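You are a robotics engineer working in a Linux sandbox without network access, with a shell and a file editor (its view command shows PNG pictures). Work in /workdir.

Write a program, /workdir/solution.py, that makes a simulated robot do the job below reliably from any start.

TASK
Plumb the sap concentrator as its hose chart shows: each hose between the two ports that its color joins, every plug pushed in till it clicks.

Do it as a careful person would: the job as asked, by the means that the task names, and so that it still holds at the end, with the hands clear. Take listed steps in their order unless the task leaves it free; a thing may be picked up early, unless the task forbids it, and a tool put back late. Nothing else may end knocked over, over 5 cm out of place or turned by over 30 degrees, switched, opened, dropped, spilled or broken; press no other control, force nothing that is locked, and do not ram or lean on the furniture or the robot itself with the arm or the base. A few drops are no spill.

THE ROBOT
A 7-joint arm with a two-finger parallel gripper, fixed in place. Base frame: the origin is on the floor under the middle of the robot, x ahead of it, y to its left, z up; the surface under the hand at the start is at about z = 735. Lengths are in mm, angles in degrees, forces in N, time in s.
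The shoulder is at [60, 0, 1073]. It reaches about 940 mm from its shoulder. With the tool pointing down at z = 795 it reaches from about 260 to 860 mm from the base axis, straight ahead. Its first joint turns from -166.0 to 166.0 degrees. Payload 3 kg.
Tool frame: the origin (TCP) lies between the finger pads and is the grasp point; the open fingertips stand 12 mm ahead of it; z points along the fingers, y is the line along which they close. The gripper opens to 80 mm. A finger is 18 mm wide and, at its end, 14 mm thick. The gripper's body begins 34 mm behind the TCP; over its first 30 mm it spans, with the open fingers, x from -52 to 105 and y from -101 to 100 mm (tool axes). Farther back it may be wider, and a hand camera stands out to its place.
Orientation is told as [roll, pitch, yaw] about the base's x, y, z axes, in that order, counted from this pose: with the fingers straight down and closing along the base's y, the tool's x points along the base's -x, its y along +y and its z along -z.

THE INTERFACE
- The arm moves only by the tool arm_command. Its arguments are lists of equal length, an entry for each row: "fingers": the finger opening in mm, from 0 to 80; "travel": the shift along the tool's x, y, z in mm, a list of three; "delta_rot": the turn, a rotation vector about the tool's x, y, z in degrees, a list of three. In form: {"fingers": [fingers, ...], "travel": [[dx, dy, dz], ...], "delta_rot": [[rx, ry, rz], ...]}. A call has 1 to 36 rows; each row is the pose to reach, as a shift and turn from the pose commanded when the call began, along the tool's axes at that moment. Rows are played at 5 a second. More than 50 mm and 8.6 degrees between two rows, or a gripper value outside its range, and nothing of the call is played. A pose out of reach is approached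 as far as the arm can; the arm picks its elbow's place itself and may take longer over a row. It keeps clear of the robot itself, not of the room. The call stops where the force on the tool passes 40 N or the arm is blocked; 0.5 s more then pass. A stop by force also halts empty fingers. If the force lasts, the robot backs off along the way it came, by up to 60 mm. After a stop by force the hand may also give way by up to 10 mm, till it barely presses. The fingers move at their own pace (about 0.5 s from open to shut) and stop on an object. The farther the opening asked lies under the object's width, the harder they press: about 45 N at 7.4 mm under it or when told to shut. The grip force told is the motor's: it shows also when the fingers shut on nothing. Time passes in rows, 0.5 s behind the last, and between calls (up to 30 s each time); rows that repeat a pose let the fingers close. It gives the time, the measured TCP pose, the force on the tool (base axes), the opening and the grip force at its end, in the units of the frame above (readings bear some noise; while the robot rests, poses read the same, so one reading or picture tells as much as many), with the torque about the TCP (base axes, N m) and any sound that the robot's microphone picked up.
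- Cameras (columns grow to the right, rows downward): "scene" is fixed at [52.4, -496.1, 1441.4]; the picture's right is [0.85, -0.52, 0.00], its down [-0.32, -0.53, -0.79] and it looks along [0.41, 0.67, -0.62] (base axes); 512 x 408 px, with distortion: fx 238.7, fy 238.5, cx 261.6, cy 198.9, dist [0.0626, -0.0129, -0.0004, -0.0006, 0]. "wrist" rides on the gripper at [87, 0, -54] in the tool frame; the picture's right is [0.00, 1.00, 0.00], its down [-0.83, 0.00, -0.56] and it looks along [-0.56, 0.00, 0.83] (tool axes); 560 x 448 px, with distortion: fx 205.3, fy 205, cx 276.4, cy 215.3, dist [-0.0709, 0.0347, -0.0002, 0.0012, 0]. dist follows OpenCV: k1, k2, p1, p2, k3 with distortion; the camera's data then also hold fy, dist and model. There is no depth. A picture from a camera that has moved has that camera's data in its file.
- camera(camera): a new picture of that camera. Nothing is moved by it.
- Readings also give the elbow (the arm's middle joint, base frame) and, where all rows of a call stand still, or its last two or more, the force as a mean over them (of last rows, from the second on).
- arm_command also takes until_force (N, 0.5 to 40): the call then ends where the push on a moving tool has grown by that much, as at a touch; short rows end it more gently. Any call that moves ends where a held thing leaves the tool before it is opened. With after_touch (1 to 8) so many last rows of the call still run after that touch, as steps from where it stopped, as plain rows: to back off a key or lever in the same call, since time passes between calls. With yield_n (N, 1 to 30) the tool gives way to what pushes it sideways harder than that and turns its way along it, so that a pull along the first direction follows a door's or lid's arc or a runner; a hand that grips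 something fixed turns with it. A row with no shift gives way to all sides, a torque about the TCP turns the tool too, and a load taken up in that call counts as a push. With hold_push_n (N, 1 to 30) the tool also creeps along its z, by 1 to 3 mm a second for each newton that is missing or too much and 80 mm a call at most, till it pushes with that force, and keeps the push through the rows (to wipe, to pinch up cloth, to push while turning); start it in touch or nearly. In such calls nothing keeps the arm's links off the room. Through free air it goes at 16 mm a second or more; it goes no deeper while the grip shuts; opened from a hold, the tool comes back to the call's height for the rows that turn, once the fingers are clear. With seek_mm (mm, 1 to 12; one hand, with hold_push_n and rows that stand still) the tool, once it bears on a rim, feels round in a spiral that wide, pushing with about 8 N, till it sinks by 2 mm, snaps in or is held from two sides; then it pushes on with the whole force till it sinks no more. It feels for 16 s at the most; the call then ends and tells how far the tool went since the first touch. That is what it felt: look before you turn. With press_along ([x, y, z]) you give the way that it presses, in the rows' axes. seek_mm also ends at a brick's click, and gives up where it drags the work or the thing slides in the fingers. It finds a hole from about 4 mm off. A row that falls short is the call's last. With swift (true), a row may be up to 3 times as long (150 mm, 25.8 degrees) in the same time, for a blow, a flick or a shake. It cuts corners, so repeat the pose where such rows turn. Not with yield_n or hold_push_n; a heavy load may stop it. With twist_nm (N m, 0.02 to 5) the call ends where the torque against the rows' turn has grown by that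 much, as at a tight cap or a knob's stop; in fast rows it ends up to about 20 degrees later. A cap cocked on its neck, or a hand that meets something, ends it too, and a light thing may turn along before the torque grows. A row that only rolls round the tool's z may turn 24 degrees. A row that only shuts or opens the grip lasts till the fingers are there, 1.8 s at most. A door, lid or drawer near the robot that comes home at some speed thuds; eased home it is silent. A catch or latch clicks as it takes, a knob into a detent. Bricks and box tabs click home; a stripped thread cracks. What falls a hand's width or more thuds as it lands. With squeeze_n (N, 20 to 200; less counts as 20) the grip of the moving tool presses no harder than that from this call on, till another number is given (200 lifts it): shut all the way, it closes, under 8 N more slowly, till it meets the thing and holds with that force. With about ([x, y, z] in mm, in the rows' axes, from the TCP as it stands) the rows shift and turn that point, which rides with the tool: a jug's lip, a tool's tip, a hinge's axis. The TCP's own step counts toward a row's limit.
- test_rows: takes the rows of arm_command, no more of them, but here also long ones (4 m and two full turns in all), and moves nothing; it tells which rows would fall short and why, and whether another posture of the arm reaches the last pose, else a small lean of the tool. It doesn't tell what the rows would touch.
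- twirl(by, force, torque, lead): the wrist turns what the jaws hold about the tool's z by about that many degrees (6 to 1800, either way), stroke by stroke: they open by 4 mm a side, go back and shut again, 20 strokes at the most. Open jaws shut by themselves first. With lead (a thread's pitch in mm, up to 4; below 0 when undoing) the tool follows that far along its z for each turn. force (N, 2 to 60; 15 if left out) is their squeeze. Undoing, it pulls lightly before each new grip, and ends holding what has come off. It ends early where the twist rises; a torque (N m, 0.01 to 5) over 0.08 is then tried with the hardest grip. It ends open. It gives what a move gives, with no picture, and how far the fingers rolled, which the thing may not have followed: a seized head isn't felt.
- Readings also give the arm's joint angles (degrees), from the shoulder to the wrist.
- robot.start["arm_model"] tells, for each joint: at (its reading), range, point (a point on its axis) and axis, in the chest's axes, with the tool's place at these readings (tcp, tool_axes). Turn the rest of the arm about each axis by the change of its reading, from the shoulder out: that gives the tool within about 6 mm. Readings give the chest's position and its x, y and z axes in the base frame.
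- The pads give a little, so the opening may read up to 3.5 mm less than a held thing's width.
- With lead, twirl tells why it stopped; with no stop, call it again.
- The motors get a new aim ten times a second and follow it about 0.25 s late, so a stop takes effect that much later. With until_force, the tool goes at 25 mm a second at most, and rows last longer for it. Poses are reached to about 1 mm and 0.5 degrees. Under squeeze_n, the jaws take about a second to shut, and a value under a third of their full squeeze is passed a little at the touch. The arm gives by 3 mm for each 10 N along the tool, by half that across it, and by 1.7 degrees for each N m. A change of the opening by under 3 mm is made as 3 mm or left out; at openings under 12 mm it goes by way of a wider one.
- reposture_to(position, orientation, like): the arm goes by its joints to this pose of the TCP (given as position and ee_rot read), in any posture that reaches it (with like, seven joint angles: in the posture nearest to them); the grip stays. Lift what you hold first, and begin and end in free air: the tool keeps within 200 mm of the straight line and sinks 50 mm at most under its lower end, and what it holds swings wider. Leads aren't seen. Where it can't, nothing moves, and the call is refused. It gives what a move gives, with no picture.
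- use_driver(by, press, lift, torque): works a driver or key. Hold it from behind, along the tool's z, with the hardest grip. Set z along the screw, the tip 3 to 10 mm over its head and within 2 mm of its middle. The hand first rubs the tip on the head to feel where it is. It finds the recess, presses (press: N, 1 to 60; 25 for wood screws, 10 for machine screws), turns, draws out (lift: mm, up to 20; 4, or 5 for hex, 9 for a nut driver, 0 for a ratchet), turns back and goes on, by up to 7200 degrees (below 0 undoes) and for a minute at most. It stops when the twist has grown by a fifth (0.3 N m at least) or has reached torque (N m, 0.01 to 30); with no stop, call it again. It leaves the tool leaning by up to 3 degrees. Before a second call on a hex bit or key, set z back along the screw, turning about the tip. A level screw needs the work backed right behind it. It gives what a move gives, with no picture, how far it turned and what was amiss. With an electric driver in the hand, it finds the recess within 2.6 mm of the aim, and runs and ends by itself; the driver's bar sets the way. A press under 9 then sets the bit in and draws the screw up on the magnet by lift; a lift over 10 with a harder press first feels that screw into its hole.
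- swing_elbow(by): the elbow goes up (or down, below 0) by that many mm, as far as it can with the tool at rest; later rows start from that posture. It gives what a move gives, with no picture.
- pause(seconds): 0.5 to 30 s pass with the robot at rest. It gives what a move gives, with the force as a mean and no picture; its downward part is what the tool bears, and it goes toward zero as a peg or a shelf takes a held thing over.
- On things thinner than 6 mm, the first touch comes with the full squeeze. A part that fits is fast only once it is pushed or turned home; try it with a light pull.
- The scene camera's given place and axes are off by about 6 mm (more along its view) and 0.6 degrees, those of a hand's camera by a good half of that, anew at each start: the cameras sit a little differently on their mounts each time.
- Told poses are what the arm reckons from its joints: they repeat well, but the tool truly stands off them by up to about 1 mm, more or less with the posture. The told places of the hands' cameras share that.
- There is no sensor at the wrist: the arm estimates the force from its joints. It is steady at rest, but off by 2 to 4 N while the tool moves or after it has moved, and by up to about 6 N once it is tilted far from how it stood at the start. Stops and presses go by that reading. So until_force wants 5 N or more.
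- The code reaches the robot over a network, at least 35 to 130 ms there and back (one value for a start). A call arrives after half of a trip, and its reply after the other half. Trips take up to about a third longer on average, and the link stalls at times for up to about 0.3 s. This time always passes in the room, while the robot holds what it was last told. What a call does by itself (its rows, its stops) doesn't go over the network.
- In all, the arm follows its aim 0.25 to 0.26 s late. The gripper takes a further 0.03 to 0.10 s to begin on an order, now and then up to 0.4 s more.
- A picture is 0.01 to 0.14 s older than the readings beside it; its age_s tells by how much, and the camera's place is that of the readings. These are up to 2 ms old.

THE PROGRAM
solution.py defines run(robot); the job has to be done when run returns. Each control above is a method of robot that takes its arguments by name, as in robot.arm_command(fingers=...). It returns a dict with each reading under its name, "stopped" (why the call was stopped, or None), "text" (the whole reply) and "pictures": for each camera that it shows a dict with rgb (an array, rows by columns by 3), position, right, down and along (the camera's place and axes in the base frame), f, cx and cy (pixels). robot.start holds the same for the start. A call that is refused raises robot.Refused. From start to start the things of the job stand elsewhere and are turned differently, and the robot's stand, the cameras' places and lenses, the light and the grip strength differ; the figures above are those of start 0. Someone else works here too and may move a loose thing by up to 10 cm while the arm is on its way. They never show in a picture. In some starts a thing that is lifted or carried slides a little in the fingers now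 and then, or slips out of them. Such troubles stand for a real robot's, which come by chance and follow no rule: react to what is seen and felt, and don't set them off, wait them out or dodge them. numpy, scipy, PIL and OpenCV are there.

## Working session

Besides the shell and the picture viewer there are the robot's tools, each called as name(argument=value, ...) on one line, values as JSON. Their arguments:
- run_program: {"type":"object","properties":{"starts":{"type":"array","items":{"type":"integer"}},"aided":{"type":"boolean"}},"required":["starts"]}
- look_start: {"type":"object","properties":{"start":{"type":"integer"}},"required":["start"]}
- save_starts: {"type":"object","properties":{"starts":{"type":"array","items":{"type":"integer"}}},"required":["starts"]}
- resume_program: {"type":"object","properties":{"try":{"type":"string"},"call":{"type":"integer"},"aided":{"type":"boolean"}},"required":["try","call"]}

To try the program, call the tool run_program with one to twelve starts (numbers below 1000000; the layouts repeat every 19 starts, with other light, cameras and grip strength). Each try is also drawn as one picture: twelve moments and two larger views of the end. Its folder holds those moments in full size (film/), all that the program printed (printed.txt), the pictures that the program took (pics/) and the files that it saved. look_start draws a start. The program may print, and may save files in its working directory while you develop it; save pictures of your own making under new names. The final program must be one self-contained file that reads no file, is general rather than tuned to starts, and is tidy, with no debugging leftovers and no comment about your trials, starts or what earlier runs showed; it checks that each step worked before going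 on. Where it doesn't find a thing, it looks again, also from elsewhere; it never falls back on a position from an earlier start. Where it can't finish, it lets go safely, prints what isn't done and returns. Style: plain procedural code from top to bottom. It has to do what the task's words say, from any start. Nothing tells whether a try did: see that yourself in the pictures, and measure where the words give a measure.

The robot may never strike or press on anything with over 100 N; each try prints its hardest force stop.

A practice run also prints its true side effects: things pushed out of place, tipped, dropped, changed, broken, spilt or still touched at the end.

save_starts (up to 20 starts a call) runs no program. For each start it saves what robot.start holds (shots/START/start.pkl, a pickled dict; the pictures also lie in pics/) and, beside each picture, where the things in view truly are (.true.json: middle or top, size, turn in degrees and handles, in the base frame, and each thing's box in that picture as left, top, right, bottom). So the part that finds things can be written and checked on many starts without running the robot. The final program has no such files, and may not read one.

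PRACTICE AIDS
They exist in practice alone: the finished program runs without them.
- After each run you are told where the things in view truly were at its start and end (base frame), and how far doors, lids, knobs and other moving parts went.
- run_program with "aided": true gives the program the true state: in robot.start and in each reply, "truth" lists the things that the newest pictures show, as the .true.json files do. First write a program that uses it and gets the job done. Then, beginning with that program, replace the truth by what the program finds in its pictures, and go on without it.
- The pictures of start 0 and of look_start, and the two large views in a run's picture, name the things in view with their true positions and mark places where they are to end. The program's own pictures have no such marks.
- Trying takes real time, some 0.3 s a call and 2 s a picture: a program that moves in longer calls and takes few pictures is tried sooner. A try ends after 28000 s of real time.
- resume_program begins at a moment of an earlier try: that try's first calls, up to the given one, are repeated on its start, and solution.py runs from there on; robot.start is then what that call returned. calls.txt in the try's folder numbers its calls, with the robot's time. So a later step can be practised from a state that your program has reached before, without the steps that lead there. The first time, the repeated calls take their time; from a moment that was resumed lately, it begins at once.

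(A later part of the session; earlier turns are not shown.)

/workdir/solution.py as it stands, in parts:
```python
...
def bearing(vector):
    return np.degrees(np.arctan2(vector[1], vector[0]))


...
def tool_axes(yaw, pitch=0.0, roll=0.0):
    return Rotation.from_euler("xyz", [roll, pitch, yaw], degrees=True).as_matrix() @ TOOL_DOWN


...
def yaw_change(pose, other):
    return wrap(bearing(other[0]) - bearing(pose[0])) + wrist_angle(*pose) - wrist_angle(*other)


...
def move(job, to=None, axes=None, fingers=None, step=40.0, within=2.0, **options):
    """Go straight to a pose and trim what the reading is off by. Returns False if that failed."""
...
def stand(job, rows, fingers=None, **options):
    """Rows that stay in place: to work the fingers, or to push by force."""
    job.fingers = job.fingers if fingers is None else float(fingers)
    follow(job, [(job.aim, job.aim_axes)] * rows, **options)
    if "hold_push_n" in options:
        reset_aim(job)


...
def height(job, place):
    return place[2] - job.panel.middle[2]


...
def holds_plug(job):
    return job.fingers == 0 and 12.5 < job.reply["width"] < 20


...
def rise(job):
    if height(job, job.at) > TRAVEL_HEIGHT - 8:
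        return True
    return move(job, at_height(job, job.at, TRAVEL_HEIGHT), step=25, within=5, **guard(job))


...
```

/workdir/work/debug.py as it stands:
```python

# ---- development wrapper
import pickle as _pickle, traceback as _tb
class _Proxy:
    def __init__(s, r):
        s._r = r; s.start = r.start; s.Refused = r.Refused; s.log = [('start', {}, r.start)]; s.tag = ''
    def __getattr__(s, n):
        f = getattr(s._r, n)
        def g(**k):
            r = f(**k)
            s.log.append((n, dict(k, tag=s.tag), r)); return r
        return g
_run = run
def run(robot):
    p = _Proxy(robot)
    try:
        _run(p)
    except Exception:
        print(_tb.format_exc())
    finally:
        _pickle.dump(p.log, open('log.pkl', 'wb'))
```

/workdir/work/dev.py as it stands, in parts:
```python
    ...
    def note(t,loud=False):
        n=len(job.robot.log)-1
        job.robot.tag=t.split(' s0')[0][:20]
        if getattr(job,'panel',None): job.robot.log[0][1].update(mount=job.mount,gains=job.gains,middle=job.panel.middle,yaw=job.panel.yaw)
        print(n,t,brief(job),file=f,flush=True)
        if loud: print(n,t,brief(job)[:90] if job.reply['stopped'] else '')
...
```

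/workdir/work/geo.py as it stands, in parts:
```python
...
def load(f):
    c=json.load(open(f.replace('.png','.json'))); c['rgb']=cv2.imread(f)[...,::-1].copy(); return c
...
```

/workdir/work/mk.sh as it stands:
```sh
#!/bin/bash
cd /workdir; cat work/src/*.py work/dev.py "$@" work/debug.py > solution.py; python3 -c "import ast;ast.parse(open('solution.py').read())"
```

run_program(starts=[100,101,102,103,104,105,106,107,108,109,110,111])

```text
start 100: the program ran to its end; ended at 574 s after 367 calls; force stops 0; side effects: none; picture: runs/035_start100/film.png
truly, at the start (base frame, mm): white hose middle [281.0, 771.0, 751.0]; white hose plug middle [198.0, 738.0, 766.0], turned -45.0 degrees; white hose plug middle [249.0, 687.0, 766.0], turned -45.0 degrees; yellow hose middle [372.0, 680.0, 751.0]; yellow hose plug middle [288.0, 648.0, 766.0], turned -45.0 degrees; yellow hose plug middle [339.0, 597.0, 766.0], turned -45.0 degrees; green hose middle [462.0, 590.0, 751.0]; green hose plug middle [379.0, 557.0, 766.0], turned -45.0 degrees; green hose plug middle [430.0, 506.0, 766.0], turned -45.0 degrees; blue hose middle [553.0, 499.0, 751.0]; blue hose plug middle [469.0, 467.0, 766.0], turned -45.0 degrees; blue hose plug middle [520.0, 416.0, 766.0], turned -45.0 degrees; red hose middle [627.0, 342.0, 759.0]; red hose plug middle [561.0, 376.0, 766.0], turned -52.0 degrees; red hose plug middle [619.0, 283.0, 743.0], turned 96.0 degrees; hose rest middle [401.0, 528.0, 748.0], turned -45.0 degrees
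truly, at the end (base frame, mm): white hose middle [240.0, 710.0, 769.0]; white hose plug middle [172.0, 674.0, 766.0], turned -7.0 degrees; white hose plug middle [253.0, 592.0, 766.0], turned 5.0 degrees; yellow hose middle [284.0, 667.0, 772.0]; yellow hose plug middle [216.0, 631.0, 766.0], turned -7.0 degrees; yellow hose plug middle [298.0, 548.0, 766.0], turned -7.0 degrees; green hose middle [410.0, 544.0, 770.0]; green hose plug middle [336.0, 510.0, 766.0], turned -7.0 degrees; green hose plug middle [419.0, 428.0, 766.0], turned -7.0 degrees; blue hose middle [469.0, 475.0, 773.0]; blue hose plug middle [380.0, 466.0, 766.0], turned -7.0 degrees; blue hose plug middle [501.0, 346.0, 766.0], turned -7.0 degrees; red hose middle [532.0, 356.0, 784.0]; red hose plug middle [460.0, 388.0, 766.0], turned -60.0 degrees; red hose plug middle [541.0, 295.0, 766.0], turned 163.0 degrees; hose rest middle [399.0, 530.0, 748.0], turned -45.0 degrees
All ten plugs have clicked into their ports.

start 101: the program ran to its end; ended at 387 s after 239 calls; force stops 0; side effects: none; picture: runs/035_start101/film.png
truly, at the start (base frame, mm): white hose middle [388.0, 685.0, 751.0]; white hose plug middle [300.0, 659.0, 766.0], turned -43.0 degrees; white hose plug middle [352.0, 609.0, 766.0], turned -44.0 degrees; yellow hose middle [482.0, 595.0, 751.0]; yellow hose plug middle [393.0, 571.0, 766.0], turned -43.0 degrees; yellow hose plug middle [445.0, 521.0, 766.0], turned -44.0 degrees; green hose middle [574.0, 506.0, 751.0]; green hose plug middle [486.0, 483.0, 766.0], turned -43.0 degrees; green hose plug middle [538.0, 433.0, 766.0], turned -44.0 degrees; blue hose middle [666.0, 417.0, 751.0]; blue hose plug middle [579.0, 395.0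, 766.0], turned -43.0 degrees; blue hose plug middle [631.0, 345.0, 766.0], turned -44.0 degrees; red hose middle [759.0, 328.0, 751.0]; red hose plug middle [672.0, 307.0, 766.0], turned -43.0 degrees; red hose plug middle [724.0, 257.0, 766.0], turned -44.0 degrees; hose rest middle [509.0, 454.0, 748.0], turned -44.0 degrees
truly, at the end (base frame, mm): white hose middle [350.0, 600.0, 770.0]; white hose plug middle [278.0, 568.0, 766.0], turned -7.0 degrees; white hose plug middle [359.0, 486.0, 766.0], turned 12.0 degrees; yellow hose middle [398.0, 555.0, 773.0]; yellow hose plug middle [322.0, 524.0, 766.0], turned -8.0 degrees; yellow hose plug middle [404.0, 442.0, 766.0], turned -7.0 degrees; green hose middle [518.0, 435.0, 771.0]; green hose plug middle [442.0, 404.0, 766.0], turned -7.0 degrees; green hose plug middle [525.0, 322.0, 766.0], turned -7.0 degrees; blue hose middle [580.0, 365.0, 772.0]; blue hose plug middle [486.0, 360.0, 766.0], turned -8.0 degrees; blue hose plug middle [607.0, 240.0, 766.0], turned -7.0 degrees; red hose middle [683.0, 265.0, 762.0]; red hose plug middle [567.0, 280.0, 766.0], turned -83.0 degrees; red hose plug middle [652.0, 197.0, 766.0], turned -43.0 degrees; hose rest middle [506.0, 455.0, 748.0], turned -44.0 degrees
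All ten plugs have clicked into their ports.

start 102: the program ran to its end; ended at 410 s after 256 calls; force stops 0; side effects: none; picture: runs/035_start102/film.png
truly, at the start (base frame, mm): white hose middle [402.0, 754.0, 751.0]; white hose plug middle [320.0, 728.0, 766.0], turned -45.0 degrees; white hose plug middle [371.0, 676.0, 766.0], turned -46.0 degrees; yellow hose middle [492.0, 663.0, 751.0]; yellow hose plug middle [410.0, 636.0, 766.0], turned -45.0 degrees; yellow hose plug middle [460.0, 585.0, 766.0], turned -46.0 degrees; green hose middle [582.0, 572.0, 751.0]; green hose plug middle [500.0, 545.0, 766.0], turned -45.0 degrees; green hose plug middle [550.0, 494.0, 766.0], turned -46.0 degrees; blue hose middle [672.0, 481.0, 751.0]; blue hose plug middle [589.0, 454.0, 766.0], turned -45.0 degrees; blue hose plug middle [640.0, 402.0, 766.0], turned -46.0 degrees; red hose middle [762.0, 390.0, 751.0]; red hose plug middle [679.0, 362.0, 766.0], turned -45.0 degrees; red hose plug middle [729.0, 311.0, 766.0], turned -46.0 degrees; hose rest middle [521.0, 516.0, 748.0], turned -46.0 degrees
truly, at the end (base frame, mm): white hose middle [340.0, 674.0, 765.0]; white hose plug middle [279.0, 639.0, 766.0], turned -7.0 degrees; white hose plug middle [360.0, 557.0, 766.0], turned -2.0 degrees; yellow hose middle [392.0, 628.0, 772.0]; yellow hose plug middle [322.0, 595.0, 766.0], turned -7.0 degrees; yellow hose plug middle [404.0, 513.0, 766.0], turned -7.0 degrees; green hose middle [513.0, 508.0, 770.0]; green hose plug middle [443.0, 475.0, 766.0], turned -7.0 degrees; green hose plug middle [525.0, 393.0, 766.0], turned -7.0 degrees; blue hose middle [574.0, 440.0, 772.0]; blue hose plug middle [487.0, 431.0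, 766.0], turned -7.0 degrees; blue hose plug middle [607.0, 311.0, 766.0], turned -7.0 degrees; red hose middle [672.0, 362.0, 772.0]; red hose plug middle [566.0, 352.0, 766.0], turned -67.0 degrees; red hose plug middle [651.0, 267.0, 766.0], turned -39.0 degrees; hose rest middle [530.0, 503.0, 748.0], turned -44.0 degrees
All ten plugs have clicked into their ports.

start 103: the program ran to its end; ended at 402 s after 243 calls; force stops 0; side effects: none; picture: runs/035_start103/film.png
truly, at the start (base frame, mm): white hose middle [402.0, 604.0, 751.0]; white hose plug middle [323.0, 568.0, 766.0], turned -42.0 degrees; white hose plug middle [377.0, 520.0, 766.0], turned -42.0 degrees; yellow hose middle [497.0, 517.0, 751.0]; yellow hose plug middle [419.0, 482.0, 766.0], turned -42.0 degrees; yellow hose plug middle [473.0, 434.0, 766.0], turned -42.0 degrees; green hose middle [590.0, 430.0, 750.0]; green hose plug middle [515.0, 397.0, 766.0], turned -42.0 degrees; green hose plug middle [568.0, 349.0, 766.0], turned -42.0 degrees; blue hose middle [684.0, 343.0, 750.0]; blue hose plug middle [610.0, 312.0, 766.0], turned -42.0 degrees; blue hose plug middle [664.0, 264.0, 766.0], turned -42.0 degrees; red hose middle [777.0, 255.0, 750.0]; red hose plug middle [706.0, 227.0, 766.0], turned -42.0 degrees; red hose plug middle [759.0, 179.0, 766.0], turned -42.0 degrees
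truly, at the end (base frame, mm): white hose middle [340.0, 534.0, 764.0]; white hose plug middle [278.0, 498.0, 766.0], turned -7.0 degrees; white hose plug middle [361.0, 416.0, 766.0], turned -7.0 degrees; yellow hose middle [390.0, 488.0, 771.0]; yellow hose plug middle [322.0, 453.0, 766.0], turned -7.0 degrees; yellow hose plug middle [405.0, 372.0, 766.0], turned -15.0 degrees; green hose middle [508.0, 367.0, 771.0]; green hose plug middle [443.0, 334.0, 766.0], turned -7.0 degrees; green hose plug middle [525.0, 252.0, 766.0], turned -7.0 degrees; blue hose middle [568.0, 297.0, 769.0]; blue hose plug middle [486.0, 289.0, 766.0], turned -7.0 degrees; blue hose plug middle [607.0, 169.0, 766.0], turned -7.0 degrees; red hose middle [673.0, 203.0, 768.0]; red hose plug middle [567.0, 209.0, 766.0], turned -91.0 degrees; red hose plug middle [652.0, 126.0, 766.0], turned -44.0 degrees; hose rest middle [538.0, 369.0, 748.0], turned -42.0 degrees
All ten plugs have clicked into their ports.

start 104: the program ran to its end; ended at 399 s after 237 calls; force stops 0; side effects: none; picture: runs/035_start104/film.png
truly, at the start (base frame, mm): white hose middle [359.0, 568.0, 751.0]; white hose plug middle [279.0, 529.0, 766.0], turned -40.0 degrees; white hose plug middle [334.0, 482.0, 766.0], turned -41.0 degrees; yellow hose middle [457.0, 481.0, 751.0]; yellow hose plug middle [376.0, 446.0, 766.0], turned -41.0 degrees; yellow hose plug middle [431.0, 399.0, 766.0], turned -41.0 degrees; green hose middle [552.0, 396.0, 751.0]; green hose plug middle [473.0, 363.0, 766.0], turned -41.0 degrees; green hose plug middle [528.0, 316.0, 766.0], turned -41.0 degrees; blue hose middle [646.0, 309.0, 750.0]; blue hose plug middle [571.0, 279.0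, 766.0], turned -40.0 degrees; blue hose plug middle [625.0, 233.0, 766.0], turned -41.0 degrees; red hose middle [741.0, 223.0, 751.0]; red hose plug middle [668.0, 196.0, 766.0], turned -40.0 degrees; red hose plug middle [723.0, 149.0, 766.0], turned -41.0 degrees; hose rest middle [498.0, 336.0, 748.0], turned -41.0 degrees
truly, at the end (base frame, mm): white hose middle [315.0, 497.0, 770.0]; white hose plug middle [243.0, 462.0, 766.0], turned -7.0 degrees; white hose plug middle [325.0, 380.0, 766.0], turned -7.0 degrees; yellow hose middle [357.0, 452.0, 772.0]; yellow hose plug middle [287.0, 418.0, 766.0], turned -7.0 degrees; yellow hose plug middle [369.0, 336.0, 766.0], turned -11.0 degrees; green hose middle [476.0, 331.0, 771.0]; green hose plug middle [407.0, 298.0, 766.0], turned -7.0 degrees; green hose plug middle [489.0, 216.0, 766.0], turned -7.0 degrees; blue hose middle [535.0, 261.0, 769.0]; blue hose plug middle [451.0, 254.0, 766.0], turned -7.0 degrees; blue hose plug middle [571.0, 134.0, 766.0], turned -7.0 degrees; red hose middle [639.0, 161.0, 767.0]; red hose plug middle [531.0, 173.0, 766.0], turned -95.0 degrees; red hose plug middle [616.0, 90.0, 766.0], turned -44.0 degrees; hose rest middle [496.0, 337.0, 748.0], turned -41.0 degrees
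All ten plugs have clicked into their ports.

start 105: the program ran to its end; ended at 393 s after 240 calls; force stops 0; side effects: none; picture: runs/035_start105/film.png
truly, at the start (base frame, mm): white hose middle [329.0, 687.0, 751.0]; white hose plug middle [244.0, 662.0, 766.0], turned -44.0 degrees; white hose plug middle [296.0, 612.0, 766.0], turned -45.0 degrees; yellow hose middle [420.0, 596.0, 751.0]; yellow hose plug middle [336.0, 573.0, 766.0], turned -44.0 degrees; yellow hose plug middle [387.0, 522.0, 766.0], turned -45.0 degrees; green hose middle [511.0, 507.0, 751.0]; green hose plug middle [427.0, 483.0, 766.0], turned -44.0 degrees; green hose plug middle [478.0, 432.0, 766.0], turned -45.0 degrees; blue hose middle [602.0, 417.0, 750.0]; blue hose plug middle [518.0, 393.0, 766.0], turned -44.0 degrees; blue hose plug middle [570.0, 343.0, 766.0], turned -45.0 degrees; red hose middle [693.0, 327.0, 751.0]; red hose plug middle [610.0, 303.0, 766.0], turned -44.0 degrees; red hose plug middle [661.0, 253.0, 766.0], turned -45.0 degrees; hose rest middle [449.0, 454.0, 748.0], turned -44.0 degrees
truly, at the end (base frame, mm): white hose middle [257.0, 606.0, 769.0]; white hose plug middle [208.0, 568.0, 766.0], turned -6.0 degrees; white hose plug middle [289.0, 486.0, 766.0], turned 5.0 degrees; yellow hose middle [322.0, 556.0, 774.0]; yellow hose plug middle [252.0, 524.0, 766.0], turned -7.0 degrees; yellow hose plug middle [334.0, 442.0, 766.0], turned -7.0 degrees; green hose middle [442.0, 436.0, 771.0]; green hose plug middle [372.0, 404.0, 766.0], turned -7.0 degrees; green hose plug middle [454.0, 322.0, 766.0], turned -6.0 degrees; blue hose middle [505.0, 366.0, 772.0]; blue hose plug middle [416.0, 360.0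, 766.0], turned -8.0 degrees; blue hose plug middle [536.0, 240.0, 766.0], turned -7.0 degrees; red hose middle [613.0, 261.0, 763.0]; red hose plug middle [496.0, 280.0, 766.0], turned -83.0 degrees; red hose plug middle [581.0, 196.0, 766.0], turned -44.0 degrees; hose rest middle [444.0, 455.0, 748.0], turned -46.0 degrees
All ten plugs have clicked into their ports.

start 106: the program ran to its end; ended at 415 s after 251 calls; force stops 0; side effects: none; picture: runs/035_start106/film.png
truly, at the start (base frame, mm): white hose middle [359.0, 610.0, 758.0]; white hose plug middle [309.0, 579.0, 766.0], turned -52.0 degrees; white hose plug middle [354.0, 523.0, 766.0], turned -52.0 degrees; yellow hose middle [465.0, 495.0, 750.0]; yellow hose plug middle [389.0, 479.0, 766.0], turned -51.0 degrees; yellow hose plug middle [434.0, 423.0, 766.0], turned -52.0 degrees; green hose middle [550.0, 399.0, 750.0]; green hose plug middle [469.0, 379.0, 766.0], turned -51.0 degrees; green hose plug middle [513.0, 323.0, 766.0], turned -52.0 degrees; blue hose middle [633.0, 301.0, 751.0]; blue hose plug middle [548.0, 279.0, 766.0], turned -51.0 degrees; blue hose plug middle [593.0, 222.0, 766.0], turned -51.0 degrees; red hose middle [715.0, 202.0, 751.0]; red hose plug middle [628.0, 179.0, 766.0], turned -51.0 degrees; red hose plug middle [673.0, 122.0, 766.0], turned -51.0 degrees; hose rest middle [487.0, 348.0, 748.0], turned -51.0 degrees
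truly, at the end (base frame, mm): white hose middle [270.0, 488.0, 754.0]; white hose plug middle [243.0, 462.0, 766.0], turned -8.0 degrees; white hose plug middle [325.0, 380.0, 766.0], turned -3.0 degrees; yellow hose middle [349.0, 447.0, 763.0]; yellow hose plug middle [287.0, 418.0, 766.0], turned -7.0 degrees; yellow hose plug middle [369.0, 336.0, 766.0], turned -7.0 degrees; green hose middle [471.0, 332.0, 770.0]; green hose plug middle [407.0, 298.0, 766.0], turned -7.0 degrees; green hose plug middle [489.0, 216.0, 766.0], turned -7.0 degrees; blue hose middle [541.0, 262.0, 774.0]; blue hose plug middle [451.0, 254.0, 766.0], turned -8.0 degrees; blue hose plug middle [571.0, 134.0, 766.0], turned -7.0 degrees; red hose middle [642.0, 181.0, 770.0]; red hose plug middle [531.0, 175.0, 766.0], turned -72.0 degrees; red hose plug middle [617.0, 90.0, 766.0], turned -51.0 degrees; hose rest middle [489.0, 346.0, 748.0], turned -52.0 degrees
All ten plugs have clicked into their ports.

start 107: the program ran to its end; ended at 392 s after 237 calls; force stops 0; side effects: none; picture: runs/035_start107/film.png
truly, at the start (base frame, mm): white hose middle [347.0, 539.0, 750.0]; white hose plug middle [279.0, 510.0, 766.0], turned -50.0 degrees; white hose plug middle [326.0, 455.0, 766.0], turned -50.0 degrees; yellow hose middle [433.0, 444.0, 751.0]; yellow hose plug middle [362.0, 413.0, 766.0], turned -50.0 degrees; yellow hose plug middle [408.0, 358.0, 766.0], turned -50.0 degrees; green hose middle [519.0, 348.0, 751.0]; green hose plug middle [445.0, 315.0, 766.0], turned -50.0 degrees; green hose plug middle [491.0, 260.0, 766.0], turned -50.0 degrees; blue hose middle [613.0, 243.0, 751.0]; blue hose plug middle [527.0, 217.0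, 766.0], turned -49.0 degrees; blue hose plug middle [574.0, 162.0, 766.0], turned -50.0 degrees; red hose middle [696.0, 146.0, 751.0]; red hose plug middle [611.0, 120.0, 766.0], turned -50.0 degrees; red hose plug middle [657.0, 65.0, 766.0], turned -50.0 degrees; hose rest middle [464.0, 285.0, 748.0], turned -50.0 degrees
truly, at the end (base frame, mm): white hose middle [261.0, 462.0, 764.0]; white hose plug middle [208.0, 427.0, 766.0], turned -8.0 degrees; white hose plug middle [290.0, 345.0, 766.0], turned -7.0 degrees; yellow hose middle [312.0, 417.0, 771.0]; yellow hose plug middle [252.0, 383.0, 766.0], turned -7.0 degrees; yellow hose plug middle [335.0, 301.0, 766.0], turned -23.0 degrees; green hose middle [433.0, 301.0, 771.0]; green hose plug middle [372.0, 263.0, 766.0], turned -7.0 degrees; green hose plug middle [454.0, 181.0, 766.0], turned -7.0 degrees; blue hose middle [505.0, 228.0, 774.0]; blue hose plug middle [416.0, 219.0, 766.0], turned -7.0 degrees; blue hose plug middle [536.0, 99.0, 766.0], turned -7.0 degrees; red hose middle [603.0, 151.0, 769.0]; red hose plug middle [495.0, 140.0, 766.0], turned -59.0 degrees; red hose plug middle [581.0, 55.0, 766.0], turned -51.0 degrees; hose rest middle [464.0, 284.0, 748.0], turned -50.0 degrees
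All ten plugs have clicked into their ports.

start 108: the program ran to its end; ended at 397 s after 242 calls; force stops 0; side effects: none; picture: runs/035_start108/film.png
truly, at the start (base frame, mm): white hose middle [302.0, 682.0, 751.0]; white hose plug middle [223.0, 639.0, 766.0], turned -38.0 degrees; white hose plug middle [280.0, 595.0, 766.0], turned -38.0 degrees; yellow hose middle [412.0, 592.0, 751.0]; yellow hose plug middle [325.0, 561.0, 766.0], turned -38.0 degrees; yellow hose plug middle [382.0, 517.0, 766.0], turned -38.0 degrees; green hose middle [511.0, 510.0, 751.0]; green hose plug middle [426.0, 483.0, 766.0], turned -37.0 degrees; green hose plug middle [483.0, 439.0, 766.0], turned -38.0 degrees; blue hose middle [608.0, 426.0, 750.0]; blue hose plug middle [528.0, 405.0, 766.0], turned -37.0 degrees; blue hose plug middle [585.0, 361.0, 766.0], turned -37.0 degrees; red hose middle [704.0, 342.0, 752.0]; red hose plug middle [629.0, 327.0, 766.0], turned -37.0 degrees; red hose plug middle [686.0, 283.0, 766.0], turned -37.0 degrees; hose rest middle [452.0, 457.0, 748.0], turned -38.0 degrees
truly, at the end (base frame, mm): white hose middle [273.0, 604.0, 769.0]; white hose plug middle [208.0, 568.0, 766.0], turned -7.0 degrees; white hose plug middle [288.0, 486.0, 766.0], turned 9.0 degrees; yellow hose middle [327.0, 554.0, 773.0]; yellow hose plug middle [251.0, 524.0, 766.0], turned -7.0 degrees; yellow hose plug middle [334.0, 442.0, 766.0], turned -7.0 degrees; green hose middle [448.0, 430.0, 770.0]; green hose plug middle [372.0, 404.0, 766.0], turned -7.0 degrees; green hose plug middle [454.0, 322.0, 766.0], turned -7.0 degrees; blue hose middle [503.0, 360.0, 764.0]; blue hose plug middle [415.0, 360.0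, 766.0], turned -5.0 degrees; blue hose plug middle [536.0, 240.0, 766.0], turned -6.0 degrees; red hose middle [601.0, 250.0, 755.0]; red hose plug middle [496.0, 278.0, 766.0], turned -103.0 degrees; red hose plug middle [581.0, 197.0, 766.0], turned -43.0 degrees; hose rest middle [447.0, 459.0, 748.0], turned -37.0 degrees
All ten plugs have clicked into their ports.

start 109: the program ran to its end; ended at 531 s after 308 calls; force stops 0; side effects: none; picture: runs/035_start109/film.png
truly, at the start (base frame, mm): white hose middle [257.0, 545.0, 768.0]; white hose plug middle [224.0, 533.0, 744.0], turned 100.0 degrees; white hose plug middle [318.0, 477.0, 766.0], turned -20.0 degrees; yellow hose middle [443.0, 468.0, 751.0]; yellow hose plug middle [359.0, 435.0, 766.0], turned -45.0 degrees; yellow hose plug middle [410.0, 384.0, 766.0], turned -45.0 degrees; green hose middle [533.0, 377.0, 751.0]; green hose plug middle [450.0, 345.0, 766.0], turned -45.0 degrees; green hose plug middle [501.0, 294.0, 766.0], turned -45.0 degrees; blue hose middle [624.0, 287.0, 751.0]; blue hose plug middle [540.0, 254.0, 766.0], turned -45.0 degrees; blue hose plug middle [591.0, 203.0, 766.0], turned -45.0 degrees; red hose middle [714.0, 196.0, 751.0]; red hose plug middle [631.0, 164.0, 766.0], turned -45.0 degrees; red hose plug middle [682.0, 113.0, 766.0], turned -45.0 degrees; hose rest middle [472.0, 316.0, 748.0], turned -45.0 degrees
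truly, at the end (base frame, mm): white hose middle [265.0, 443.0, 776.0]; white hose plug middle [245.0, 453.0, 766.0], turned -158.0 degrees; white hose plug middle [327.0, 380.0, 766.0], turned -24.0 degrees; yellow hose middle [408.0, 405.0, 771.0]; yellow hose plug middle [291.0, 414.0, 766.0], turned -83.0 degrees; yellow hose plug middle [373.0, 332.0, 766.0], turned -83.0 degrees; green hose middle [528.0, 283.0, 774.0]; green hose plug middle [411.0, 294.0, 766.0], turned -79.0 degrees; green hose plug middle [493.0, 212.0, 766.0], turned -83.0 degrees; blue hose middle [585.0, 221.0, 772.0]; blue hose plug middle [455.0, 250.0, 766.0], turned -83.0 degrees; blue hose plug middle [575.0, 130.0, 766.0], turned -83.0 degrees; red hose middle [651.0, 155.0, 769.0]; red hose plug middle [531.0, 172.0, 766.0], turned -99.0 degrees; red hose plug middle [618.0, 87.0, 766.0], turned -83.0 degrees; hose rest middle [472.0, 313.0, 748.0], turned -45.0 degrees
All ten plugs have clicked into their ports.

start 110: the program ran to its end; ended at 422 s after 259 calls; force stops 0; side effects: none; picture: runs/035_start110/film.png
truly, at the start (base frame, mm): white hose middle [404.0, 683.0, 751.0]; white hose plug middle [323.0, 651.0, 766.0], turned -41.0 degrees; white hose plug middle [377.0, 604.0, 766.0], turned -41.0 degrees; yellow hose middle [498.0, 596.0, 750.0]; yellow hose plug middle [419.0, 567.0, 766.0], turned -41.0 degrees; yellow hose plug middle [474.0, 519.0, 766.0], turned -42.0 degrees; green hose middle [592.0, 509.0, 750.0]; green hose plug middle [516.0, 482.0, 766.0], turned -41.0 degrees; green hose plug middle [570.0, 435.0, 766.0], turned -41.0 degrees; blue hose middle [685.0, 422.0, 751.0]; blue hose plug middle [612.0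, 398.0, 766.0], turned -41.0 degrees; blue hose plug middle [666.0, 350.0, 766.0], turned -42.0 degrees; red hose middle [785.0, 326.0, 753.0]; red hose plug middle [708.0, 313.0, 766.0], turned -41.0 degrees; red hose plug middle [762.0, 266.0, 766.0], turned -42.0 degrees; hose rest middle [539.0, 455.0, 748.0], turned -41.0 degrees
truly, at the end (base frame, mm): white hose middle [332.0, 606.0, 765.0]; white hose plug middle [278.0, 568.0, 766.0], turned -6.0 degrees; white hose plug middle [360.0, 486.0, 766.0], turned -7.0 degrees; yellow hose middle [389.0, 556.0, 771.0]; yellow hose plug middle [322.0, 524.0, 766.0], turned -7.0 degrees; yellow hose plug middle [405.0, 442.0, 766.0], turned -11.0 degrees; green hose middle [506.0, 434.0, 770.0]; green hose plug middle [443.0, 404.0, 766.0], turned -7.0 degrees; green hose plug middle [524.0, 322.0, 766.0], turned -6.0 degrees; blue hose middle [568.0, 363.0, 765.0]; blue hose plug middle [486.0, 360.0, 766.0], turned -7.0 degrees; blue hose plug middle [607.0, 240.0, 766.0], turned -6.0 degrees; red hose middle [673.0, 256.0, 753.0]; red hose plug middle [567.0, 279.0, 766.0], turned -95.0 degrees; red hose plug middle [652.0, 197.0, 766.0], turned -43.0 degrees; hose rest middle [532.0, 452.0, 748.0], turned -40.0 degrees
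All ten plugs have clicked into their ports.

start 111: the program ran to its end; ended at 420 s after 248 calls; force stops 0; side effects: none; picture: runs/035_start111/film.png
truly, at the start (base frame, mm): white hose middle [336.0, 760.0, 750.0]; white hose plug middle [257.0, 739.0, 766.0], turned -47.0 degrees; white hose plug middle [306.0, 686.0, 766.0], turned -48.0 degrees; yellow hose middle [425.0, 667.0, 750.0]; yellow hose plug middle [344.0, 645.0, 766.0], turned -47.0 degrees; yellow hose plug middle [393.0, 592.0, 766.0], turned -48.0 degrees; green hose middle [513.0, 575.0, 751.0]; green hose plug middle [431.0, 551.0, 766.0], turned -47.0 degrees; green hose plug middle [479.0, 498.0, 766.0], turned -48.0 degrees; blue hose middle [601.0, 482.0, 751.0]; blue hose plug middle [517.0, 456.0, 766.0], turned -47.0 degrees; blue hose plug middle [566.0, 403.0, 766.0], turned -47.0 degrees; red hose middle [688.0, 388.0, 751.0]; red hose plug middle [604.0, 362.0, 766.0], turned -47.0 degrees; red hose plug middle [652.0, 309.0, 766.0], turned -47.0 degrees
truly, at the end (base frame, mm): white hose middle [270.0, 671.0, 769.0]; white hose plug middle [208.0, 639.0, 766.0], turned -7.0 degrees; white hose plug middle [289.0, 557.0, 766.0], turned -3.0 degrees; yellow hose middle [313.0, 628.0, 771.0]; yellow hose plug middle [252.0, 595.0, 766.0], turned -7.0 degrees; yellow hose plug middle [333.0, 513.0, 766.0], turned -5.0 degrees; green hose middle [440.0, 508.0, 770.0]; green hose plug middle [372.0, 475.0, 766.0], turned -7.0 degrees; green hose plug middle [454.0, 393.0, 766.0], turned -7.0 degrees; blue hose middle [502.0, 440.0, 772.0]; blue hose plug middle [416.0, 431.0, 766.0], turned -7.0 degrees; blue hose plug middle [536.0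, 311.0, 766.0], turned -7.0 degrees; red hose middle [608.0, 354.0, 771.0]; red hose plug middle [496.0, 351.0, 766.0], turned -79.0 degrees; red hose plug middle [581.0, 267.0, 766.0], turned -50.0 degrees; hose rest middle [451.0, 522.0, 748.0], turned -48.0 degrees
All ten plugs have clicked into their ports.
```

```bash
cd /workdir; ls runs/035_start100; sed -n 1,6p runs/035_start100/calls.txt | cut -c1-250; for s in 100 101 102 103 104 105 106 107 108 109 110 111; do echo $s $(grep -c -i "left" runs/035_start$s/calls.txt) $(grep -c -i "thud" runs/035_start$s/calls.txt); done
```

```text
calls.txt
film
film.png
pics
printed.txt
solution.py
1 3.3 s reposture_to
2 3.4 s camera
3 4.7 s arm_command
4 4.8 s camera
5 7.3 s arm_command
6 7.4 s camera
100 0 0
101 0 0
102 0 0
103 0 0
104 0 0
105 0 0
106 0 0
107 0 0
108 0 0
109 0 0
110 0 0
111 0 0
```

View /workdir/runs/035_start109/film.png

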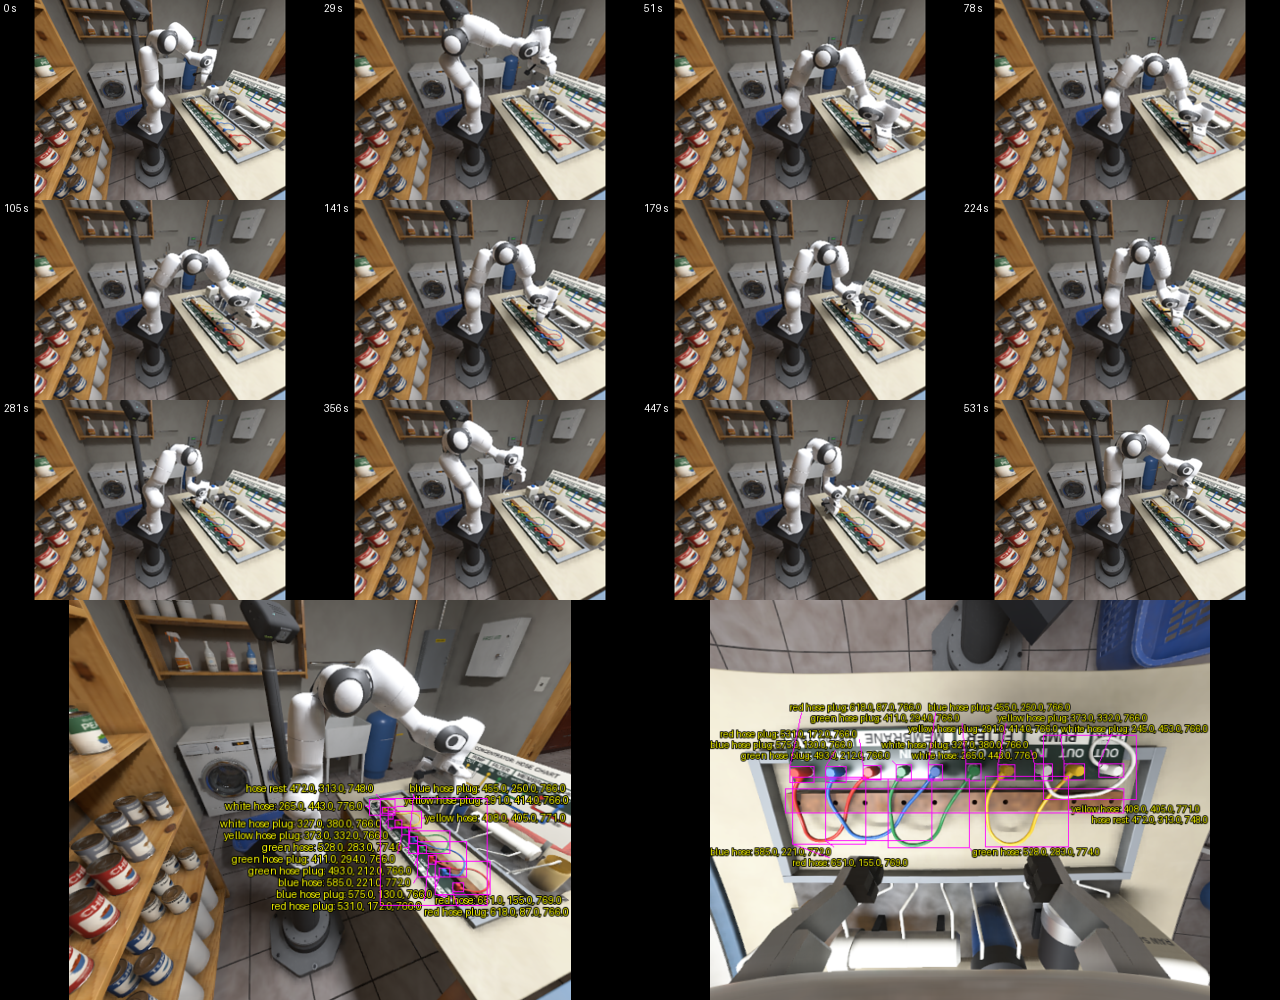

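```bash
cd /workdir/work; python3 - <<'E'
import glob,pickle,numpy as np,os
for f in sorted(glob.glob('/workdir/runs/0[123]*/log.pkl')):
    run=f.split('/')[-2]
    if int(run[:3])<16: continue
    try: L=pickle.load(open(f,'rb'))
    except Exception as e: continue
    out=[]
    for i,(n,k,r) in enumerate(L):
        if 'held thing left' in str(r.get('stopped')):
            out.append(f"{i}:{k['tag'][:10]} h{r['position'][2]-761:.0f} {'Y' if 'yield_n' in k else ''}{'P' if 'hold_push_n' in k else ''}")
    if out: print(run,out)
E
```

```text
016_start22 ['193:pick red h85 ']
016_start31 ['191:pick red h46 Y']
016_start32 ['114:pick green h85 ']
021_start33 ['464:pick green h84 ']
021_start39 ['174:plan 147 p h32 ']
021_start43 ['219:pick red h72 ']
032_start39 ['26:pick red h84 ']
033_start62 ['178:pick blue h46 Y']
034_start65 ['157:pick blue h45 Y', '224:pick red h46 Y']
```

```bash
cd /workdir/work; cat > e15.py <<'E'

# ---- fault injection: drop held plugs at travel height
_travel=travel
_S=SimpleNamespace(n=0,drops=None)
def travel(job,to,axes,fingers=None):
    if _S.drops is None:
        _S.rng=np.random.default_rng(int(job.robot.start['pictures']['wrist']['rgb'].sum())%100000)
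        _S.drops=set(_S.rng.choice(10,2,replace=False).tolist()); print('drops',_S.drops)
    if holds_plug(job) and height(job,job.at)<60 and job.robot.tag.startswith('pick'):
        _S.n+=1
        if _S.n-1 in _S.drops:
            rise(job)
            if _S.rng.random()<0.3:
                move(job,(job.aim+to)/2,tool_axes(bearing(-job.aim_axes[:,0])+yaw_change((job.aim,job.aim_axes),(to,axes))/2),until_force=18)
            tag=job.robot.tag
            stand(job,6,24); stand(job,3,0); job.note('DROP '+tag,True)
            return False
    return _travel(job,to,axes,fingers)
E
./mk.sh /workdir/work/e15.py
```

```text
(no output)
```

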